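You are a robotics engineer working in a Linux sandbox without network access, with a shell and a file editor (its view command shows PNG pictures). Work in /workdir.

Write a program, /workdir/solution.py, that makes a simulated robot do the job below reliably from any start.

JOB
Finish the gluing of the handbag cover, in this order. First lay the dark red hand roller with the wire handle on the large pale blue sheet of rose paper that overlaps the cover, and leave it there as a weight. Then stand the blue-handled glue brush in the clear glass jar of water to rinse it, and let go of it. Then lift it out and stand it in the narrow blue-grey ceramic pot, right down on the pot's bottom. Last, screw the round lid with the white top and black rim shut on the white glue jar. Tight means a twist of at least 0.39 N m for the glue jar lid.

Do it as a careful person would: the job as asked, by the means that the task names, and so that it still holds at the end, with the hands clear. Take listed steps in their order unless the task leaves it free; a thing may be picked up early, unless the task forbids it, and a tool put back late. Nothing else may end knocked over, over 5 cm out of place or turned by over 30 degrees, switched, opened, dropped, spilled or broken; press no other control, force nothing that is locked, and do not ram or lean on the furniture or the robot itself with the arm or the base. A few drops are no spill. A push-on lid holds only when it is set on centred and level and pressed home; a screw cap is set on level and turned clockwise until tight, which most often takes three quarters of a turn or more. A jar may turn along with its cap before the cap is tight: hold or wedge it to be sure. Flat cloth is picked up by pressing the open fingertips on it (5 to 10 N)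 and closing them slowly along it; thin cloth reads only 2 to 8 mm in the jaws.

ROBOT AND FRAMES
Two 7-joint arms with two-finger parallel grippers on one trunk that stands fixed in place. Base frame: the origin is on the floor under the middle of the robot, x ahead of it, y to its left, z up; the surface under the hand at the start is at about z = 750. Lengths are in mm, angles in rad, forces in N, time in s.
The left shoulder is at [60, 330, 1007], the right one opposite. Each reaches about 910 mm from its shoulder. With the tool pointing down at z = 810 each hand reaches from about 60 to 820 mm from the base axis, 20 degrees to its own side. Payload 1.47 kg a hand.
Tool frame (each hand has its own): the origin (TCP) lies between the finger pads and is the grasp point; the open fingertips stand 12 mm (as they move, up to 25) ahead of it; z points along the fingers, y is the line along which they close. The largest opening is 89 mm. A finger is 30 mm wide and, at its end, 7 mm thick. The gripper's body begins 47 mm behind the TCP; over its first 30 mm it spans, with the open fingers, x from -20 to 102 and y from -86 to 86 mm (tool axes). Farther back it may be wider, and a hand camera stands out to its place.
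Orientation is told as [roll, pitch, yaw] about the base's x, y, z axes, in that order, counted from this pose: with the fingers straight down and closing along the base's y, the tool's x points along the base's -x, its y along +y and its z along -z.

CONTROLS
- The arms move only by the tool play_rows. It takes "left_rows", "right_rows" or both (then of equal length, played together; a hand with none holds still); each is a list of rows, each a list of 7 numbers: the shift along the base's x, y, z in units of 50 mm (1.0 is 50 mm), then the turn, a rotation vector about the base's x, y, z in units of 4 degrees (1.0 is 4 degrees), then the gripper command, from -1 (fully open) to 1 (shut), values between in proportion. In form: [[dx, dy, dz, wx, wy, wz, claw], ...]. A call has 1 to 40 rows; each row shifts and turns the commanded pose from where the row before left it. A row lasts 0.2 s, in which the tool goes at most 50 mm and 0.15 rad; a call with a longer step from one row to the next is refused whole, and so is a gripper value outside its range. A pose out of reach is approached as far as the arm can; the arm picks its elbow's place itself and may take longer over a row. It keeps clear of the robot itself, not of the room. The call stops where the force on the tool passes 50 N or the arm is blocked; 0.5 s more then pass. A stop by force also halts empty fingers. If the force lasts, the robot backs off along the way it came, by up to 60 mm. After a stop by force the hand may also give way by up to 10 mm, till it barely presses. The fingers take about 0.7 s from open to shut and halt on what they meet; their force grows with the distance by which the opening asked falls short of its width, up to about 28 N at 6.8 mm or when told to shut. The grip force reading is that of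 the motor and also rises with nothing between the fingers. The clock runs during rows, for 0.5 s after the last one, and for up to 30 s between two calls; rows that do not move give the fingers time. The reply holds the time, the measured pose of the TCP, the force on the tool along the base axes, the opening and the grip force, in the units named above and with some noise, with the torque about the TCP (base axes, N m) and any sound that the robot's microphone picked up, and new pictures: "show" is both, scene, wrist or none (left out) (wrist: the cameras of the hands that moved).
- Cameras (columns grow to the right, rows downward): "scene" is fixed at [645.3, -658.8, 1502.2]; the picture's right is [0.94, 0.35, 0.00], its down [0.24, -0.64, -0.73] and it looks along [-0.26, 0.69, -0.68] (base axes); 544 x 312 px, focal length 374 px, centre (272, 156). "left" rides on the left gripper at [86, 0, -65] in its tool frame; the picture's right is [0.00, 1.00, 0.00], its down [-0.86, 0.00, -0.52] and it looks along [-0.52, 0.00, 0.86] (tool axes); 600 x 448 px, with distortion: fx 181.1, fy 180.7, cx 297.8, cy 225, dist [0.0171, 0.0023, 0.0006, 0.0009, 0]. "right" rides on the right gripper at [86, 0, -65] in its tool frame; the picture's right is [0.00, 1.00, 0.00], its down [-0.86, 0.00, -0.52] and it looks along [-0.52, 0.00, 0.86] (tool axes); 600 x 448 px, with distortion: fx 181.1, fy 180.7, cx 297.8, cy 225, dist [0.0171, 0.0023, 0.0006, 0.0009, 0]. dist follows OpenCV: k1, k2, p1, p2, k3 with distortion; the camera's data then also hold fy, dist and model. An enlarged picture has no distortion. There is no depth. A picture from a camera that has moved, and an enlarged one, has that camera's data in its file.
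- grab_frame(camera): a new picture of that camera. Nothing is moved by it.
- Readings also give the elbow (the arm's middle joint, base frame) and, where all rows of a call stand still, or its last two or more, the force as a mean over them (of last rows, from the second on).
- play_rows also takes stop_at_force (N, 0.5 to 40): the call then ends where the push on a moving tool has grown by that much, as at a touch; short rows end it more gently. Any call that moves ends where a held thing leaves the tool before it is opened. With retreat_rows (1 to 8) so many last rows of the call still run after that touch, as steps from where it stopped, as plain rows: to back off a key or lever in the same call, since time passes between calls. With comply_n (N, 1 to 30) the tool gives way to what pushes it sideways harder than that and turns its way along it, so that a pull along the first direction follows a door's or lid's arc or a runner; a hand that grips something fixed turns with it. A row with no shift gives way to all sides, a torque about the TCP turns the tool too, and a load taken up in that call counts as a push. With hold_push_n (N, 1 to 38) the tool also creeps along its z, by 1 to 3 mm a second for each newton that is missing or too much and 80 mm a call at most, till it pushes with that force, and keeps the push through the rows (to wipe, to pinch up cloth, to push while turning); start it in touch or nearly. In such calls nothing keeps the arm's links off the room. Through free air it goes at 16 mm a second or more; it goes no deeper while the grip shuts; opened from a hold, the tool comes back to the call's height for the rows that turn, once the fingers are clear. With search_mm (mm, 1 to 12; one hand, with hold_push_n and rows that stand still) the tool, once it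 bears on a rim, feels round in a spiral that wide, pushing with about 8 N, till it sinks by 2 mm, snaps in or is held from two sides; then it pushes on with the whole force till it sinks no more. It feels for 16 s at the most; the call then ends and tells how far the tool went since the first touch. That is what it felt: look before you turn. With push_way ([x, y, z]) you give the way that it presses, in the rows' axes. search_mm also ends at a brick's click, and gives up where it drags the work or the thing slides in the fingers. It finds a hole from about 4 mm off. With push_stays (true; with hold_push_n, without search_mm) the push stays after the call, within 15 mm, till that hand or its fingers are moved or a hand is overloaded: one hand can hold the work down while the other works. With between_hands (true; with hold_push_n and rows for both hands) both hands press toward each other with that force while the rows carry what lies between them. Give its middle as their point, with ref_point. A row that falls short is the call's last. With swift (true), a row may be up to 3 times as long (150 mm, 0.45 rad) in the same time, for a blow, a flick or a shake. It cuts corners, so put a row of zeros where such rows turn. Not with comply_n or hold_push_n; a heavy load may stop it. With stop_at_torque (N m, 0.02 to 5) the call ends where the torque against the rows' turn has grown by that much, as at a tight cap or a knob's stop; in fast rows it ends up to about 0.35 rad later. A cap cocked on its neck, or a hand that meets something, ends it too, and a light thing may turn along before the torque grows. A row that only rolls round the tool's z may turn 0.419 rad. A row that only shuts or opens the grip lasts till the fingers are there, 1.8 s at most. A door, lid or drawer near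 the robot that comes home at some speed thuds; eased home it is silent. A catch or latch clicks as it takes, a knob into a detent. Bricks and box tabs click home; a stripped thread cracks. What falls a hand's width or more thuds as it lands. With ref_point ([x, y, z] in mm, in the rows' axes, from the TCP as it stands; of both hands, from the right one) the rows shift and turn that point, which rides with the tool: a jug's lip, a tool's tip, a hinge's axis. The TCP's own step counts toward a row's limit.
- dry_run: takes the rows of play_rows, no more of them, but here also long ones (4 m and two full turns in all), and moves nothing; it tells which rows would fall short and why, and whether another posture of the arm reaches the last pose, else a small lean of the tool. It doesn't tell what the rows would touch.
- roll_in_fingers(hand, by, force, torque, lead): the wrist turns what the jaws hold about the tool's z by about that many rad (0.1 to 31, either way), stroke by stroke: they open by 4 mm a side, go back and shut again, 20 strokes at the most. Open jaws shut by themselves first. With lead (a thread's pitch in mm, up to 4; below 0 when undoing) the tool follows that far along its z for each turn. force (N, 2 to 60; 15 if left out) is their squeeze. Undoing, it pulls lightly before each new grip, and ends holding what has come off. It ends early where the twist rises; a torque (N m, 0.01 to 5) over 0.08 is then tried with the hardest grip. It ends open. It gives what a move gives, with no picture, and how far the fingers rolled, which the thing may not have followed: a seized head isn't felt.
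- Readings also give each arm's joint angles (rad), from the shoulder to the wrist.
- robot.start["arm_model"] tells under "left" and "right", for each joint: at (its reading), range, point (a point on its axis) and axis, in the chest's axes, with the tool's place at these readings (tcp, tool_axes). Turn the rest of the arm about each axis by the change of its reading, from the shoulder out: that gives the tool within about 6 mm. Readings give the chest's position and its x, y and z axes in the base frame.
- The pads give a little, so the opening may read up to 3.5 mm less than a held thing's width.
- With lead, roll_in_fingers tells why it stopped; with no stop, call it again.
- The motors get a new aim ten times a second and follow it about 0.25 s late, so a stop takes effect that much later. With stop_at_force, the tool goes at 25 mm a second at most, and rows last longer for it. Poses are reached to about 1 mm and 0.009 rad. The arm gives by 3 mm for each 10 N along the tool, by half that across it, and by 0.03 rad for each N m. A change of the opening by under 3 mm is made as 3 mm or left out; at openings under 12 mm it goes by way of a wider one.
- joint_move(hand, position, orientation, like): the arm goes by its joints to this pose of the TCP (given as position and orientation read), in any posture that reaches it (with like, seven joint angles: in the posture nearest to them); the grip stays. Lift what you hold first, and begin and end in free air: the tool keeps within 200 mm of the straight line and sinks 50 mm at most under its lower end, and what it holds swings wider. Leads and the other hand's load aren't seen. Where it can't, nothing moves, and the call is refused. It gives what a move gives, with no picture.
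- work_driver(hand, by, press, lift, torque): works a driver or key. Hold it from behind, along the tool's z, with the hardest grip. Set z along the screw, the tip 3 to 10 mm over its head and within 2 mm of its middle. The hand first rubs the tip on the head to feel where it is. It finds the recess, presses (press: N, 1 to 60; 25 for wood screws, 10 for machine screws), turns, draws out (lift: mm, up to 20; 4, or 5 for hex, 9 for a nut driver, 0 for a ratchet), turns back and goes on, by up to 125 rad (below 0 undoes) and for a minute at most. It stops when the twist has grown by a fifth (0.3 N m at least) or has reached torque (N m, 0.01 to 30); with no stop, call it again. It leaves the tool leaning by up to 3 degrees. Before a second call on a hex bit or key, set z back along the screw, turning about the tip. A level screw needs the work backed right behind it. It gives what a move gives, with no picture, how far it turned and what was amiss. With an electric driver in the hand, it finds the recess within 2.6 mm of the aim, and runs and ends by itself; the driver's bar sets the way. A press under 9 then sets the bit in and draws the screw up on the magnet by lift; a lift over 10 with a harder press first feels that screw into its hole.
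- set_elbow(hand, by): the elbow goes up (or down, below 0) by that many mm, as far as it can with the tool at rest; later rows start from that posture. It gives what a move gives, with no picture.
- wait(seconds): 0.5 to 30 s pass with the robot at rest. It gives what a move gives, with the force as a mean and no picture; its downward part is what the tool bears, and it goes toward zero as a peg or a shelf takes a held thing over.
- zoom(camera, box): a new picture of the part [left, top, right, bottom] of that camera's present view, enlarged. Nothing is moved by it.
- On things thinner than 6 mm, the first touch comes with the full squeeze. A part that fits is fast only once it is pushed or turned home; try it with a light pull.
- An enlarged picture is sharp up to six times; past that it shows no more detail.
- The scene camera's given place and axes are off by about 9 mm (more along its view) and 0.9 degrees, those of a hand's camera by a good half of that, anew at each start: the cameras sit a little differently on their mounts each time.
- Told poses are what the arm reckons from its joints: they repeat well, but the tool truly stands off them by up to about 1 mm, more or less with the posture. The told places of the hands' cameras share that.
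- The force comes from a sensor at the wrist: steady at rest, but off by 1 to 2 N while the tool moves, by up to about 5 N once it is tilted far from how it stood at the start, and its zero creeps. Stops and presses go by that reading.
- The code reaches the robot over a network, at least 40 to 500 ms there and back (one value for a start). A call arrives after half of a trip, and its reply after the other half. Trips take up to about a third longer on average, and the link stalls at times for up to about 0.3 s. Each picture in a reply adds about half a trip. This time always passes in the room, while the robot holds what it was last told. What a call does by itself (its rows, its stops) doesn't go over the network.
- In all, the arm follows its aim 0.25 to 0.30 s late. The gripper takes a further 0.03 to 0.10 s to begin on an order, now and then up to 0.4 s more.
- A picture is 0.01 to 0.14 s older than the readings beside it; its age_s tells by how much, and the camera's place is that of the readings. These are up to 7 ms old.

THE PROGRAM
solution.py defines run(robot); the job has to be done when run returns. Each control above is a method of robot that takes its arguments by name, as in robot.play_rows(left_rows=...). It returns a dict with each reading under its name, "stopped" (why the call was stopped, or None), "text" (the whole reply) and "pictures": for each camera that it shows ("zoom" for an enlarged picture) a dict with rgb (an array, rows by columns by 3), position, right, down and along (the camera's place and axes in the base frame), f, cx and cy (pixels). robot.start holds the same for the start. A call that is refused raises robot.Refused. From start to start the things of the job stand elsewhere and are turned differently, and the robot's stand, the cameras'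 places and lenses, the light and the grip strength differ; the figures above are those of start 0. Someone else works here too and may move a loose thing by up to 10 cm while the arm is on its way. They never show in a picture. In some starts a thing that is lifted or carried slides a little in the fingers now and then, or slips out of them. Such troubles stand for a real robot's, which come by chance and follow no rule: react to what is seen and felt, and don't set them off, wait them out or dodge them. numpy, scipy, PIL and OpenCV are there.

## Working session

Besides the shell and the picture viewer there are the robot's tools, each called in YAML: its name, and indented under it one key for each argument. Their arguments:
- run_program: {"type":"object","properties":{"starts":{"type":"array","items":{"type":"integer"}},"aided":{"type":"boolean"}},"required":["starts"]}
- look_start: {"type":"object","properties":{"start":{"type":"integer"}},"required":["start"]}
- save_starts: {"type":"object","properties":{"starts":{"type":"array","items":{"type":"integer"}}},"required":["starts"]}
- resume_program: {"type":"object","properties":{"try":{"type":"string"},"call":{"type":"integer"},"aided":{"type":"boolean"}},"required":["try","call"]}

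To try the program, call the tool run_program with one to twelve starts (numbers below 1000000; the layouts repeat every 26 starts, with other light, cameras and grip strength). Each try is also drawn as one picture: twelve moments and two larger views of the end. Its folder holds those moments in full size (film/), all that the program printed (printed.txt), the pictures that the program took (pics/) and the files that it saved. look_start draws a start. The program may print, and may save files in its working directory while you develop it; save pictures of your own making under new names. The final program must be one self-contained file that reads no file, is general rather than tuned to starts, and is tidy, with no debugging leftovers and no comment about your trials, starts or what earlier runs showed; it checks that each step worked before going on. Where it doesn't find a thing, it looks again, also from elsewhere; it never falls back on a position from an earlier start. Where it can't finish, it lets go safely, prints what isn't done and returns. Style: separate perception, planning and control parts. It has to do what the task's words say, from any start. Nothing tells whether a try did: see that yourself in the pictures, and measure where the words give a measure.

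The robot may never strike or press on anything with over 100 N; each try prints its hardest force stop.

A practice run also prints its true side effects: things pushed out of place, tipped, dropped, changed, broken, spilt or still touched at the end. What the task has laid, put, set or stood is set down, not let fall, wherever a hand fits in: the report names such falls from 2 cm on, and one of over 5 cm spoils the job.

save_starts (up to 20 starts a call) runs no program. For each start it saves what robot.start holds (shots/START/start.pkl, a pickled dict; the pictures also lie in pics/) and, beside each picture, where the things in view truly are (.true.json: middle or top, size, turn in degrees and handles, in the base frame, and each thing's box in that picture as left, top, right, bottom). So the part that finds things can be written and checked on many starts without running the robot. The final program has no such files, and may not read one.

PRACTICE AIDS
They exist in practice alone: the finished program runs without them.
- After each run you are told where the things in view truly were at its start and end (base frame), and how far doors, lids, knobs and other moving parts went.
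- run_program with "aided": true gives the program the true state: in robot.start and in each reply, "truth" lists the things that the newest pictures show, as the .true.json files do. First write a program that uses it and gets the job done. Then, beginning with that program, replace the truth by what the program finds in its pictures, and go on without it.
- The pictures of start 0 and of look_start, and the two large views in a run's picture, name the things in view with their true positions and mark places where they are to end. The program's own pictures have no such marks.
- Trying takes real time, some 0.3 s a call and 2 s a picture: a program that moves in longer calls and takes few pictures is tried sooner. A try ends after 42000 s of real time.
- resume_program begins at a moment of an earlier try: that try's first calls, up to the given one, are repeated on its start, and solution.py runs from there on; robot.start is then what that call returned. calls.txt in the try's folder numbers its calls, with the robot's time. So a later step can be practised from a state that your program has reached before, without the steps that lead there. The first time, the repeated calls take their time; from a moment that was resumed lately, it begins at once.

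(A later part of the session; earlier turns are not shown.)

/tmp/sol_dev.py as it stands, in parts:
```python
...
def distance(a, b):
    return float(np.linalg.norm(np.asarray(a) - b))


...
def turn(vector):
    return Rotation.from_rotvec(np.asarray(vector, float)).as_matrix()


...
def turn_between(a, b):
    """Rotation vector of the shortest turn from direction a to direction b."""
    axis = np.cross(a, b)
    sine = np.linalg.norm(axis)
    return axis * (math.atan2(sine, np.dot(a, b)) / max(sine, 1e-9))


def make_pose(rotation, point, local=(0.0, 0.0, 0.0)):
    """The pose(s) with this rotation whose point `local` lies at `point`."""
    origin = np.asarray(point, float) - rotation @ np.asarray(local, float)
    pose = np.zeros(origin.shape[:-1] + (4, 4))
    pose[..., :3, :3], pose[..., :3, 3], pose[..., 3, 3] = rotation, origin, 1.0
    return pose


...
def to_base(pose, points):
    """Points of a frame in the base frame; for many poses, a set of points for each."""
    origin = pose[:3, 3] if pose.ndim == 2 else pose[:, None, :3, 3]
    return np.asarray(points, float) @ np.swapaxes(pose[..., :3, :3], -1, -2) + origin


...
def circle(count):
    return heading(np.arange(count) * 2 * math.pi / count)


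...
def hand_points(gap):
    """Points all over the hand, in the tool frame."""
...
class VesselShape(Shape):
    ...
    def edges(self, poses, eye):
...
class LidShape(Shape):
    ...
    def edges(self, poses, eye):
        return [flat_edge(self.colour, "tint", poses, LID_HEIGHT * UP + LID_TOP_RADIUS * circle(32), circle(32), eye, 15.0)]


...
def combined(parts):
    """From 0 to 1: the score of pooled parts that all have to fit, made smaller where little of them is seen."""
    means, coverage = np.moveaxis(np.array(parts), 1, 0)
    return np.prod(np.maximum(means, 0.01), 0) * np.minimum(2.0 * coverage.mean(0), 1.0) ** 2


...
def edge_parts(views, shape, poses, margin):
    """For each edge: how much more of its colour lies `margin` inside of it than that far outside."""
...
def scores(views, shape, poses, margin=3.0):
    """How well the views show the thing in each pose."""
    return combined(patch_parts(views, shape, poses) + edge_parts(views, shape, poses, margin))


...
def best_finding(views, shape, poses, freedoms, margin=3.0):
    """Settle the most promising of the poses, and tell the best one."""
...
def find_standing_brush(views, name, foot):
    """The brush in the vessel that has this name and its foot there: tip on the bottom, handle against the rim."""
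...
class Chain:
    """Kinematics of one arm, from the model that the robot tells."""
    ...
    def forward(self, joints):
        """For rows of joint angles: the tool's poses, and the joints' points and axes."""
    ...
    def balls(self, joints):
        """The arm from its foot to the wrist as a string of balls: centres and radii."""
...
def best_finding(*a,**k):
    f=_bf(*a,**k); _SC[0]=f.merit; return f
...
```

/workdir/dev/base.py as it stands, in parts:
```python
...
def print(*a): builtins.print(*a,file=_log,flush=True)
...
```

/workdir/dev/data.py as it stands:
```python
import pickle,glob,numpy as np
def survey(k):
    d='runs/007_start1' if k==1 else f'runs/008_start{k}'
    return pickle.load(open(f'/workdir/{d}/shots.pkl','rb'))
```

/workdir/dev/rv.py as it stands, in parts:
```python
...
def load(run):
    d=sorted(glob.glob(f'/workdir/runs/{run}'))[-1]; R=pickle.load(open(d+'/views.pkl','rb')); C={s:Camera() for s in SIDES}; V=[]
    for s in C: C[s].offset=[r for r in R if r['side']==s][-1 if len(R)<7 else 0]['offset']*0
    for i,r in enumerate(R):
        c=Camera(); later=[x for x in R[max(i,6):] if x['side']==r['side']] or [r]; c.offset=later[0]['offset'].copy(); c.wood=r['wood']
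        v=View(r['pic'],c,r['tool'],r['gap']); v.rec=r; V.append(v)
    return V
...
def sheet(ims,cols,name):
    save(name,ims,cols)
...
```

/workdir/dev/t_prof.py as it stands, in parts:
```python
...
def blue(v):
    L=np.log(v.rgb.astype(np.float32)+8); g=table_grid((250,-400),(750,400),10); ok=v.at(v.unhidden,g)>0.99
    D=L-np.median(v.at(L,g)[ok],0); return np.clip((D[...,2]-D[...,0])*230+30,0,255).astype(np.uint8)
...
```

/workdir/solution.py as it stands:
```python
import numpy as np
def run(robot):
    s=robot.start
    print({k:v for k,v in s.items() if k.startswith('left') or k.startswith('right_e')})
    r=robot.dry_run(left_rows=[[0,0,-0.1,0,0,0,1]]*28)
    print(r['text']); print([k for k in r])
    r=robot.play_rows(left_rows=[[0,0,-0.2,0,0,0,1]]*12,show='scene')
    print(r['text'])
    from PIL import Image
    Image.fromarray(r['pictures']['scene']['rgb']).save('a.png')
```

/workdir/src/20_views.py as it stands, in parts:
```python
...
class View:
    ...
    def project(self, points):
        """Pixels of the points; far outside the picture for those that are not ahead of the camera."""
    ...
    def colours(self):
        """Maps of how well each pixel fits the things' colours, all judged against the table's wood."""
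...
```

```bash
cd /workdir; cp /tmp/sol_dev.py solution.py; cat dev/lib.py | head -20; cat src/10_geometry.py; cat > /tmp/a.py <<'PY'
import sys; sys.path.insert(0,'/workdir/dev')
from lib import *
st=pickle.load(open(sorted(glob.glob('/workdir/shots/*/start.pkl'))[0],'rb'))
L,R=Chain(st,'left'),Chain(st,'right')
ql=np.array([1.023, 0.258, 0.401, 2.002, -1.061, 0.593, -1.634]); qr=np.array([-0.044, -0.656, -0.745, 2.068, 0.302, 1.688, 1.461])
pose=L.forward(ql)[0][0]; print(pose.round(2))
B=R.balls(qr); A=L.balls(ql)
d=cdist(A[:,:3],B[:,:3])-A[:,3:]-B[:,3]; i,j=np.unravel_index(d.argmin(),d.shape); print('arm',d.min(),A[i],B[j])
hp=hand_points(10); P=to_base(pose,hp); d=cdist(P,B[:,:3])-B[:,3]; i,j=np.unravel_index(d.argmin(),d.shape); print('hand',d.min(),hp[i],P[i],B[j])
print(R.forward(qr)[1][0].round())
PY
python /tmp/a.py
```

```text
import glob,sys,pickle,time
sys.path.insert(0,'/workdir/dev')
src=''.join(open(f).read()+'\n\n' for f in sorted(glob.glob('/workdir/src/*.py')))
exec(compile(src,'/tmp/all.py','exec')); open('/tmp/all.py','w').write(src)
from data import survey
from viz import save
def views_of(k,mounts=None,n=6):
    C={s:Camera() for s in SIDES}
    if mounts is not None:
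        for s in C: C[s].offset=np.array(mounts[s])
    return [View(x['pic'],C[x['side']],x['pose'],x['gap']) for x in survey(k)[:n]]
def truth_of(k):
    T={}
    for x in survey(k):
        for t in x['truth']:
            if t['name']=='brush pot' and 'centre' not in t: continue
            T.setdefault(t['name'],t)
    return T
_truth_of=truth_of
def truth_of(k):
# =============================================================================
# Shapes and geometry
# =============================================================================

TABLE = 750.0
WORK_AREA = (120.0, -540.0), (900.0, 540.0)
CELL = 5.0
UP = np.array([0.0, 0.0, 1.0])
SIDES = {"left": 1.0, "right": -1.0}
FINGERS_DOWN = np.diag([-1.0, 1.0, -1.0])
OPEN = 89.0
CAMERA_PLACE = np.array([86.0, 0.0, -65.0])  # in the tool frame

# Each thing has a frame of its own. That of a vessel, of the lid and of the paper lies in the middle
# of its underside. The roller's lies on the table under its middle, with x pointing away from the
# handle. The brush's lies where its handle is gripped, with z pointing to the bristles.
Vessel = namedtuple("Vessel", "radius height mouth")
VESSELS = {"glass": Vessel(35.0, 95.0, 32.5), "pot": Vessel(26.0, 85.0, 22.0), "jar": Vessel(33.0, 74.0, 25.0)}
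VESSEL_FLOOR = 5.0
LID_RADIUS, LID_TOP_RADIUS, LID_HEIGHT = 31.0, 27.8, 12.5
LID_HOVERING, LID_SEATED, LID_HALF_ON = 87.0, 67.0, 65.5  # heights of its underside over the jar's foot
PAPER_SIZE = np.array([210.0, 148.0])
ROLLER_RADIUS, ROLLER_HANDLE = 11.0, 106.0
BRUSH_END, BRUSH_FERRULE, BRUSH_BRISTLES, BRUSH_TIP = -32.0, 95.0, 119.0, 143.0  # along its z
BRUSH_PROFILE = [-32.0, 18.0, 68.0, 95.0], [3.0, 5.3, 7.0, 5.5]  # the handle's radius along z

# The room that the things take, as cylinders: one end, the other end, the radius.
CYLINDERS = {
    **{name: [((0, 0, 0), (0, 0, vessel.height), vessel.radius)] for name, vessel in VESSELS.items()},
    "lid": [((0, 0, 0), (0, 0, LID_HEIGHT), LID_RADIUS)],
    "roller": [((0, -46, 11), (0, 46, 11), 11.0), ((-16, -42, 8), (-16, 42, 8), 6.0),
               ((-18, 0, 9), (-ROLLER_HANDLE, 0, 9), 9.0)],
    "brush": [((0, 0, BRUSH_END), (0, 0, BRUSH_FERRULE), 6.0), ((0, 0, BRUSH_FERRULE), (0, 0, BRUSH_TIP), 10.0)],
    "paper": [],
}


def unit(v):
    v = np.asarray(v, float)
    return v / np.maximum(np.linalg.norm(v, axis=-1, keepdims=True), 1e-12)


def distance(a, b):
    return float(np.linalg.norm(np.asarray(a) - b))


def wrap(angle):
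    return (angle + math.pi) % (2 * math.pi) - math.pi


def heading(azimuth):
    """Level unit vector(s) at the given azimuth(s)."""
    return np.stack([np.cos(azimuth), np.sin(azimuth), np.zeros_like(azimuth)], -1)


def azimuth_of(v):
    return math.atan2(v[1], v[0])


def raised(xy, height=0.0):
    """The point(s) that high over the table."""
    xy = np.asarray(xy, float)[..., :2]
    return np.concatenate([xy, np.full(xy.shape[:-1] + (1,), TABLE + height)], -1)


def turn(vector):
    return Rotation.from_rotvec(np.asarray(vector, float)).as_matrix()


def turn_vector(matrix):
    return Rotation.from_matrix(matrix).as_rotvec()


def turn_between(a, b):
    """Rotation vector of the shortest turn from direction a to direction b."""
    axis = np.cross(a, b)
    sine = np.linalg.norm(axis)
    return axis * (math.atan2(sine, np.dot(a, b)) / max(sine, 1e-9))


def make_pose(rotation, point, local=(0.0, 0.0, 0.0)):
    """The pose(s) with this rotation whose point `local` lies at `point`."""
    origin = np.asarray(point, float) - rotation @ np.asarray(local, float)
    pose = np.zeros(origin.shape[:-1] + (4, 4))
    pose[..., :3, :3], pose[..., :3, 3], pose[..., 3, 3] = rotation, origin, 1.0
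    return pose


def nudged(pose, twist):
    """The pose(s) after a shift and a turn about its own origin, six numbers in the base's axes."""
    return make_pose(turn(twist[..., 3:]) @ pose[:3, :3], pose[:3, 3] + twist[..., :3])


def shifted(pose, by):
    return make_pose(pose[:3, :3], pose[:3, 3] + by)


def turned(pose, vector, point):
    """The pose after a turn about an axis through `point`."""
    return make_pose(turn(vector), point, point) @ pose


def to_base(pose, points):
    """Points of a frame in the base frame; for many poses, a set of points for each."""
    origin = pose[:3, 3] if pose.ndim == 2 else pose[:, None, :3, 3]
    return np.asarray(points, float) @ np.swapaxes(pose[..., :3, :3], -1, -2) + origin


def to_local(pose, points):
    return (np.asarray(points, float) - pose[:3, 3]) @ pose[:3, :3]


def leaning(azimuth, lean, camera_below=True):
    """Tool axes with the fingers `lean` off straight down, toward `azimuth`, closing level."""
    roll = 0.0 if camera_below else math.pi
    return turn(UP * azimuth) @ turn([0.0, -lean, 0.0]) @ turn(UP * roll) @ FINGERS_DOWN


def pose_distance(a, b):
    """How far apart two poses are, with a turn counted as at 150 mm from its axis."""
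    return math.hypot(distance(a[:3, 3], b[:3, 3]), 150.0 * np.linalg.norm(turn_vector(a[:3, :3] @ b[:3, :3].T)))


def interpolate(start, goal, step, step_turn):
    """Poses on the straight way from start (left out) to goal."""
    shift = goal[:3, 3] - start[:3, 3]
    vector = turn_vector(goal[:3, :3] @ start[:3, :3].T)
    count = max(1, math.ceil(max(np.linalg.norm(shift) / step, np.linalg.norm(vector) / step_turn)))
    return [make_pose(turn(vector * k) @ start[:3, :3], start[:3, 3] + shift * k)
            for k in np.arange(1, count + 1) / count]


def densify(path, step, step_turn):
    """The path with poses put in between, its first pose left out."""
    return [pose for a, b in zip(path, path[1:]) for pose in interpolate(a, b, step, step_turn)]


def fingertip(gap):
    """How far the fingertips stand ahead of the TCP; the fingers swing on 55 mm links."""
    return math.sqrt(55.0 ** 2 - (gap / 2 - 8.9) ** 2) - 30.0


def hand_boxes(gap):
    """The hand as boxes in the tool frame: array of (low corner, high corner)."""
    y, z = gap / 2, fingertip(gap)
    finger = [
        [(-15.5, y, z - 42), (15.5, y + 7, z)],
        [(-11, y + 7, z - 42), (11, y + 14, z - 10)],
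        [(-15, y + 2, z - 58), (15, y + 27, z - 42)],
        [(-15, y - 8, z - 72), (15, y + 40, z - 58)],
        [(-8, 30, -90), (8, y + 51, z - 68)],
    ]
    mirrored = [[(a[0], -b[1], a[2]), (b[0], -a[1], b[2])] for a, b in finger]
    body = [
        [(-31, -52, -80), (31, 52, -47)],
        [(-37, -52, -150), (37, 52, -80)],
        [(-40, -53, -250), (40, 53, -150)],
        [(-58, -16, -122), (-30, 16, -82)],
        [(30, -6, -128), (80, 6, -88)],
        [(73, -14, -101), (109, 14, -67)],
    ]
    return np.array(finger + mirrored + body, float)


def box_corners(boxes):
    """The eight corners of each box."""
    choice = np.array(list(itertools.product((0, 1), repeat=3)))
    return boxes[:, choice, np.arange(3)]


def along_z(distances):
    return np.multiply.outer(distances, UP)


def circle(count):
    return heading(np.arange(count) * 2 * math.pi / count)


def outside(excess):
    """Signed distance from a body, given by how far a point lies beyond it in each of its directions."""
    return np.linalg.norm(np.maximum(excess, 0.0), axis=-1) + np.minimum(excess.max(-1), 0.0)


def thing_distance(name, pose, points):
    """How far the points are from the thing."""
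    nearest = np.full(points.shape[:-1], np.inf)
    for start, end, radius in CYLINDERS[name]:
        start, end = to_base(pose, [start, end])
        offset = points - (start + end) / 2
        along = offset @ unit(end - start)
        across = np.sqrt(np.maximum(np.einsum("...i,...i", offset, offset) - along ** 2, 0.0))
        nearest = np.minimum(nearest, outside(np.stack([across - radius, np.abs(along) - distance(start, end) / 2], -1)))
    return nearest


@cache
def thing_points(name):
    """Points all over the thing, in its frame."""
    parts = []
    for start, end, radius in CYLINDERS[name]:
        ring = radius * circle(4 + int(radius / 2)) @ turn(turn_between(UP, np.subtract(end, start))).T
        parts.append((np.linspace(start, end, 2 + int(distance(start, end) / 14))[:, None] + ring).reshape(-1, 3))
    return np.vstack(parts)


@cache
def hand_points(gap):
    """Points all over the hand, in the tool frame."""
    parts = []
    for low, high in hand_boxes(gap):
        spacing = 13.0 if high[2] > -100 else 24.0
        grid = np.array(list(itertools.product(*(np.linspace(a, b, 2 + int((b - a) / spacing)) for a, b in zip(low, high)))))
        parts.append(grid[((grid == low) | (grid == high)).any(1)])
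    return np.vstack(parts)


[[  -0.6    0.6    0.5  214.1]
 [   0.5    0.8   -0.4 -260.9]
 [  -0.6   -0.    -0.8  939.2]
 [   0.     0.     0.     1. ]]
arm 55.776543876924336 [ 131.9 -191.3 1070.7   45. ] [  59.7 -329.9 1007.    68. ]
hand 28.97587588008645 [  8. -56. -90.] [ 129.8 -262.9 1003.9] [  59.7 -329.9 1007.    68. ]
[[  60. -330. 1007.]
 [  60. -330. 1007.]
 [-119. -322. 1239.]
 [ -90. -359. 1263.]
 [ 155. -599. 1339.]
 [ 155. -599. 1339.]
 [ 250. -586. 1261.]]
```

View /workdir/runs/014_start130002/a.png

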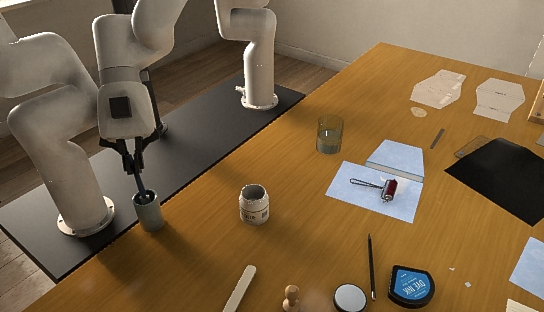

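```bash
cd /workdir; cat > /tmp/a.py <<'PY'
import sys; sys.path.insert(0,'/workdir/dev')
from rv import *
V=load('013_start1045'); b=V[56].rec['poses']['brush']; P=V[56].rec['poses']
ims=[]
for i in (43,45,47,48,49,50,51,52,53,55):
    v=V[i]; c=v.project(to_base(b,20*UP)); f=v.focal[0]*110/distance(v.eye,b[:3,3])
    M=np.array([[150/f,0,150-c[0]*150/f],[0,150/f,150-c[1]*150/f]])
    im=cv2.warpAffine(v.rgb.astype(np.uint8),M,(300,300),flags=cv2.INTER_CUBIC)
    h=cv2.warpAffine((v.colours['handle']*v.unhidden*255).astype(np.uint8),M,(300,300))
    for e in STANDING_BRUSH['pot'].edges(b[None],v.eye):
        for a in v.project(e.points[0]): cv2.circle(im,tuple(np.round(M@[*a,1]).astype(int)),1,(255,0,0),-1)
    cv2.putText(im,f"{i} {scores([v],STANDING_BRUSH['pot'],b[None])[0]/0.16:.1f}",(4,14),0,0.5,(255,255,0),1)
    ims.append(np.vstack([im,np.dstack([h]*3)[50:250]]))
sheet(ims,5,'rv')
for vs in (V[48:54],[V[43],V[45]],[V[47]]):
    f=find_standing_brush(vs,'pot',P['pot'][:3,3]); print(f.merit,f.pose[:3,3].round(),best_finding(vs,STANDING_BRUSH['pot'],b[None],np.diag([3,3,3,.05,.05,.05])))
PY
python /tmp/a.py; cat src/20_views.py
```

```text
0.22381804787423554 [ 361. -264.  897.] Finding(pose=array([[  -1. ,   -0. ,   -0.1,  350.2],
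       [  -0. ,    0.9,    0.3, -322.8],
       [   0.1,    0.3,   -0.9,  888.2],
       [   0. ,    0. ,    0. ,    1. ]]), merit=np.float64(0.009954862822008312))
2.646351244504466 [ 339. -299.  905.] Finding(pose=array([[  -1. ,   -0. ,    0.1,  337.9],
       [   0. ,    0.9,    0.4, -313.7],
       [  -0.1,    0.4,   -0.9,  892.7],
       [   0. ,    0. ,    0. ,    1. ]]), merit=np.float64(0.04246691547406112))
0.3617811508899001 [ 332. -318.  895.] Finding(pose=array([[  -1. ,   -0. ,   -0.1,  339.9],
       [  -0. ,    0.9,    0.4, -320.4],
       [   0.1,    0.4,   -0.9,  890.8],
       [   0. ,    0. ,    0. ,    1. ]]), merit=np.float64(0.002205857925638712))
# =============================================================================
# Perception
# =============================================================================

def ramp(value, zero, one):
    return np.clip((value - zero) / (one - zero), 0.0, 1.0)


@cache
def table_grid():
    """The cells of the work area as points at the table's height, indexed by x, then y."""
    xs, ys = (np.arange(low, high, CELL) for low, high in zip(*WORK_AREA))
    return raised(np.stack(np.meshgrid(xs, ys, indexing="ij"), -1))


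class Camera:
    """A hand's camera. It sits a little off its told place, by a shift and a turn in its own axes."""

    PLAY = np.array([4.0, 4.0, 7.0, 0.009, 0.009, 0.009])  # of the mount
    SWAY = np.array([1.5, 1.5, 1.5, 0.012, 0.012, 0.012])  # of the arm, from one posture to another

    def __init__(self, expected=np.zeros(6), play=PLAY, wood=None):
        self.offset = self.expected = expected
        self.play, self.wood = play, wood

    def for_one_posture(self):
        """A copy whose place can be fitted to a single view."""
        return Camera(self.offset, self.SWAY, self.wood)

    def place(self, told, change=0.0):
        offset = self.offset + change
        return told @ make_pose(turn(offset[3:]), offset[:3])

    def wood_among(self, colours):
        """The colour of the table's wood, which is the warmest one around, among these of a picture."""
        coolness = np.log(colours[:, 2] / colours[:, 0])
        warmest = np.percentile(coolness, 15) if self.wood is None else math.log(self.wood[2] / self.wood[0])
        wooden = colours[np.abs(coolness - warmest) < 0.2]
        if len(wooden) > 30:
            self.wood = np.median(wooden, 0)
        return self.wood


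class View:
    """A picture, with the geometry that ties its pixels to the base frame."""

    def __init__(self, picture, camera, tool, gap):
        self.rgb, self.camera, self.tool, self.gap = picture["rgb"], camera, tool, gap
        self.focal = np.array([picture["f"], picture.get("fy", picture["f"])])
        self.centre = np.array([picture["cx"], picture["cy"]])
        self.lens = np.array(picture.get("dist", np.zeros(5)), float)
        axes = np.array([picture["right"], picture["down"], picture["along"]]).T
        self.told = make_pose(turn(turn_vector(axes)), picture["position"])
        self.refresh()

    def refresh(self):
        """Take over what is now known of the camera's place."""
        self.pose = self.camera.place(self.told)
        self.eye = self.pose[:3, 3]
        self.unhidden = np.ones(self.rgb.shape[:2], np.float32)
        for corners in box_corners(hand_boxes(self.gap)[:11] + [[-2.0], [2.0]]):
            corners[:, 2] = np.maximum(corners[:, 2], -72.0)
            outline = cv2.convexHull(np.round(self.project(to_base(self.tool, corners))).astype(np.int32))
            cv2.fillConvexPoly(self.unhidden, outline, 0.0)

    def project(self, points):
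        """Pixels of the points; far outside the picture for those that are not ahead of the camera."""
        local = to_local(self.pose, points).astype(np.float32)
        depth = np.maximum(local[..., 2], 1e-3)
        x, y = np.clip(local[..., 0] / depth, -4, 4), np.clip(local[..., 1] / depth, -4, 4)
        k1, k2, p1, p2, k3 = self.lens.tolist()
        (fx, fy), (cx, cy) = self.focal.tolist(), self.centre.tolist()
        r2 = x * x + y * y
        radial = 1 + r2 * (k1 + r2 * (k2 + r2 * k3))
        return np.stack([cx + fx * (x * radial + 2 * p1 * x * y + p2 * (r2 + 2 * x * x)),
                         cy + fy * (y * radial + 2 * p2 * x * y + p1 * (r2 + 2 * y * y))], -1) - 0.5

    def grain(self, points):
        """How large a pixel is at the points."""
        return np.linalg.norm(points - self.eye, axis=-1) / self.focal[0]

    def sees(self, point):
        return self.read(point[None], self.unhidden)[0][0] > 0.5

    def read(self, points, *images):
        """The images (of this view's size) where the points show in them; zero outside."""
        pixels = self.project(points).reshape(-1, 2)
        rows = np.pad(pixels, ((0, 1024 - len(pixels) % 1024), (0, 0))).reshape(-1, 1024, 2)
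        return [cv2.remap(image, rows, None, cv2.INTER_LINEAR).reshape((-1,) + image.shape[2:])[:len(pixels)]
                .reshape(np.shape(points)[:-1] + image.shape[2:]) for image in images]

    @cached_property
    def colours(self):
        """Maps of how well each pixel fits the things' colours, all judged against the table's wood."""
        smooth = cv2.GaussianBlur(self.rgb.astype(np.float32) + 8.0, (0, 0), 0.6)
        samples, seen = self.read(table_grid()[::2, ::2], smooth, self.unhidden)
        r, g, b = np.moveaxis(smooth / self.camera.wood_among(samples[seen > 0.99]), -1, 0)
        blue, green, light = np.log(b / r), np.log(g / np.sqrt(r * b)), np.log(r * g * b) / 3
        solid = ramp(blue, 0.15, 0.7)
        red = ramp(green, -0.3, -0.55)
        not_wood = np.maximum(ramp(blue, 0.1, 0.35), red)
        streak = cv2.morphologyEx(light, cv2.MORPH_BLACKHAT, np.ones((11, 11), np.uint8))
        pale = ramp(light, 0.25, 0.5) * ramp(blue, 1.6, 1.45)
        paper = pale * ramp(blue, 0.95, 1.15)
        return {
            "tint": b - r,
            "blush": r - g,
            "not wood": not_wood,
            "clutter": not_wood * (1.0 - paper),
            "wire": np.maximum(not_wood * ramp(blue, 1.15, 1.0), ramp(blue, 0.9, 1.0) * ramp(streak, 0.08, 0.25)),
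            "solid": solid,
            "red": red,
            "paper": np.maximum(paper, pale * ramp(smooth[..., 2], 240.0, 258.0) * ramp(blue, 0.6, 0.8)),
            "lid": pale * ramp(blue, 0.8, 1.0),
            "shaded lid": ramp(light, -0.8, -0.35) * ramp(blue, 0.65, 0.9),
            "grey": solid * ramp(blue, 1.25, 1.08),
            "jar": solid * ramp(blue, 1.1, 0.98),
            "pot": ramp(blue + 0.3 * ramp(light, -0.5, -0.9), 0.92, 1.06) * ramp(light, 0.4, 0.0),
            "glass": ramp(blue, 0.12, 0.35) * ramp(blue, 1.2, 1.05) * ramp(np.abs(light), 0.7, 0.5),
            "water": ramp(blue, 0.12, 0.35) * ramp(blue, 0.95, 0.75) * ramp(np.abs(light), 0.5, 0.3),
            "handle": ramp(blue, 0.7, 1.45) * ramp(light, 0.75, 0.55),
            "blue": ramp(blue, 0.95, 1.4),
        }
```

View /workdir/v/rv.png

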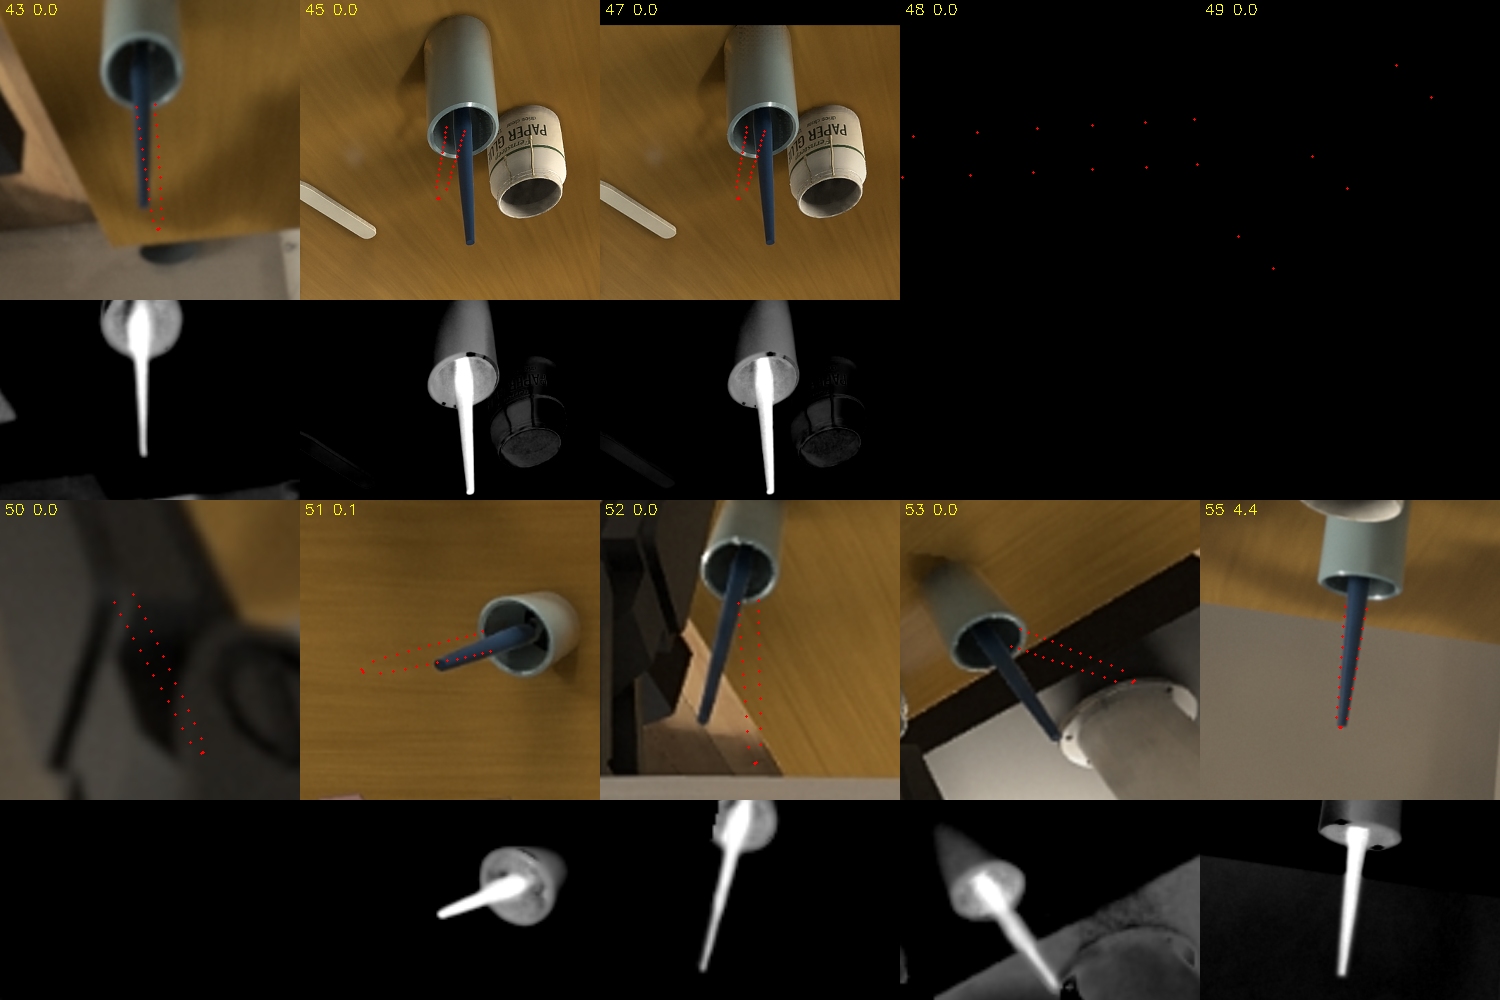

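```bash
cd /workdir; cat > /tmp/a.py <<'PY'
import sys; sys.path.insert(0,'/workdir/dev')
from rv import *
V=load('013_start1045'); P=V[56].rec['poses']; foot=P['pot'][:3,3]; print(foot)
vs=V[48:54]; shape=STANDING_BRUSH['pot']
T=np.array([[x,y,8] for x in range(-20,21,5) for y in range(-20,21,5)],float); R=15*circle(72)+85*UP
tips=np.repeat(T,len(R),0)+foot; rests=np.tile(R,(len(T),1))+foot
poses = make_pose(turn([turn_between(-UP, way) for way in tips - rests]) @ FINGERS_DOWN, tips, BRUSH_TIP * UP)
t=time.time(); s=combined(edge_parts(vs, shape, poses, 6.0)[:1]); print(time.time()-t)
for i in np.argsort(-s)[:5]:
    f=best_finding(vs,shape,poses[i][None],np.diag([3,3,3,.05,.05,.05]))
    print(s[i].round(2),tips[i]-foot,rests[i]-foot,f.merit,to_base(f.pose,BRUSH_TIP*UP)-foot,to_base(f.pose,55.5*UP))
PY
python /tmp/a.py; cat dev/t_sv.py
```

```text
[ 341.1 -285.6  750. ]
0.27873945236206055
0.57 [-20. -20.   8.] [ -9.6 -11.5  85. ] 3.5660313754713333 [-3.5 -5.3  5.4] [ 338.9 -289.5  842.9]
0.54 [-15. -20.   8.] [ -7.5 -13.   85. ] 3.6180295525089625 [-3.2 -5.1  5.3] [ 339.1 -289.4  842.8]
0.52 [ 20. -20.   8.] [  9.6 -11.5  85. ] 3.5971455950749247 [-2.5 -5.3  5.5] [ 339.4 -289.4  843. ]
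0.51 [-20. -20.   8.] [ -8.6 -12.3  85. ] 3.593929108274987 [-3.3 -5.2  5.4] [ 339.  -289.4  842.9]
0.51 [ 15. -20.   8.] [  7.5 -13.   85. ] 3.63803772196275 [-2.5 -5.1  5.4] [ 339.4 -289.4  842.9]
# all logged surveys: merits, errors, best false merit
from rv import *
import re, multiprocessing as mp
TN={'paper':'rose paper','lid':'glue jar lid','roller':'brayer roller','brush':'glue brush','glass':'rinsing jar','pot':'brush pot','jar':'glue jar'}
def centre(name,pose):
    return to_base(pose,{'brush':55.5*UP,'roller':11*UP,'lid':6.25*UP,'paper':0*UP}.get(name,UP*VESSELS[name].height/2 if name in VESSELS else 0))
def one(run):
    R=pickle.load(open(run+'/views.pkl','rb')); out=[]
    idx=[int(m) for m in re.findall(r'survey v (\d+)',open(run+'/log.txt').read())]
    if len(idx)>5: idx=idx[:4]+idx[-1:]
    C={s:Camera() for s in SIDES}
    for a in idx:
        V=[View(r['pic'],C[r['side']],r['tool'],r['gap']) for r in R[a:a+6]]; T=R[min(a+5,len(R)-1)]['truth']
        S=Scene(); M={}; old=S._search
        def se(views,name):
            f=old(views,name); M[name]=f; return f
        S._search=se; S.survey(V); row={}
        for n,f in M.items():
            t=T.get(TN[n]); e=distance(centre(n,f.pose),t['centre']) if t and 'centre' in t else np.nan
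            spot=to_base(f.pose,SHAPES[n].anchor)
            false=find_on_table(V,SHAPES[n],S.area&(np.linalg.norm(table_grid()-spot,axis=-1)>(130 if n in('paper','brush','roller') else 50))).merit
            if n=='brush': false=max([false]+[find_standing_brush(V,x,S.place(x)).merit for x in('glass','pot') if x in S.poses and x!=S.vessel_of_brush()])
            if n=='lid' and not S.lid_on_jar() and 'jar' in S.poses: row['nolid']=(np.nan,np.nan,find_lid_on_jar(V,S.place('jar')).merit)
            row[n+('_'+S.vessel_of_brush() if n=='brush' and S.vessel_of_brush() else '_on' if n=='lid' and f.pose[2,3]>790 else '')]=(f.merit,e,false)
        g=table_grid()[S.inland>0]
        out.append((os.path.basename(run),a,row,(g[:,0].min(),g[:,1].min(),g[:,1].max())))
    return out
if __name__=='__main__':
    runs=[d for p in sys.argv[1:] for d in sorted(glob.glob(f'/workdir/runs/{p}*')) if os.path.exists(d+'/views.pkl')]
    with mp.Pool(os.cpu_count()) as P: res=sum(P.map(one,runs,1),[])
    print(len(res),'surveys; table',sorted(set((r[3][0]) for r in res)),sorted(set((r[3][1]) for r in res)),sorted(set((r[3][2]) for r in res)))
    for n in sorted({n for r in res for n in r[2]}):
        A=np.array([r[2][n] for r in res if n in r[2]]); L=[f'{r[0][:3]}/{r[0][9:]}:{r[1]}' for r in res if n in r[2]]
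        f=lambda c,s:' '.join(f'{A[i,c]:.2f}({L[i]})' for i in np.argsort(s*np.nan_to_num(A[:,c]))[:2])
        print(f'{n:12s} n{len(A)} merit med {np.nanmedian(A[:,0]):.1f} low {f(0,1)} | err med {np.nanmedian(A[:,1]):.1f} {f(1,-1)} | false {f(2,-1)}')
```

```bash
cd /workdir; cat > /tmp/a.py <<'PY'
import sys; sys.path.insert(0,'/workdir/dev')
from rv import *
V=load('013_start2604'); b=np.array([405,-195,756.])
ims=[]
for i in (57,58,59,60,61,62,70,71):
    v=V[i]; c=v.project(b); f=v.focal[0]*110/distance(v.eye,b)
    M=np.array([[150/f,0,150-c[0]*150/f],[0,150/f,150-c[1]*150/f]])
    im=cv2.warpAffine(v.rgb.astype(np.uint8),M,(300,300),flags=cv2.INTER_CUBIC); cv2.putText(im,f"{i}",(4,14),0,0.5,(255,255,0),1)
    ims.append(im)
    if i in(60,61,62):
        sm=cv2.GaussianBlur(v.rgb.astype(np.float32)+8,(0,0),0.6); v.colours; r,g,bl=np.moveaxis(sm/v.camera.wood,-1,0); light=np.log(r*g*bl)/3; blue=np.log(bl/r)
        x,y=np.round(c).astype(int); print(i,v.camera.wood); print(np.round(light[y,x-22:x+23:2]*10).astype(int)); print(np.round(blue[y,x-22:x+23:2]*10).astype(int))
sheet(ims,4,'rv')
PY
python /tmp/a.py
```

```text
60 [156.5 109.4  53.5]
[-14 -15 -14 -13 -13 -13 -12 -13 -13 -13 -13 -13 -14 -14 -12  -4  -4  -4  -4  -3  -3  -3  -3]
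[ 1  8  9  8  9  9  9  8  8  8  9  9  8  8  3  1 -1 -1 -1 -1 -1 -1 -1]
61 [164.9 114.6  54.6]
[ -4  -3  -3  -4  -4  -4  -4  -5 -11 -16 -14 -14 -14 -14 -14 -15 -15 -16 -17 -16 -15  -9  -5]
[ 0  0  0 -1 -1 -1  0  2  5  8  9  9  9  9  9  9  9  8  8  8  6  1  0]
62 [152.6 106.2  49.3]
[ -2  -3  -3  -3  -3  -4  -4  -7 -12  -6  -6  -5  -5  -5  -5  -7  -9 -16 -14  -1  -1  -1  -1]
[ 0 -1 -1  0  0 -1  1  4  7  9  9  9  9  9  9  9  9  8  2  3  0  0  0]
```

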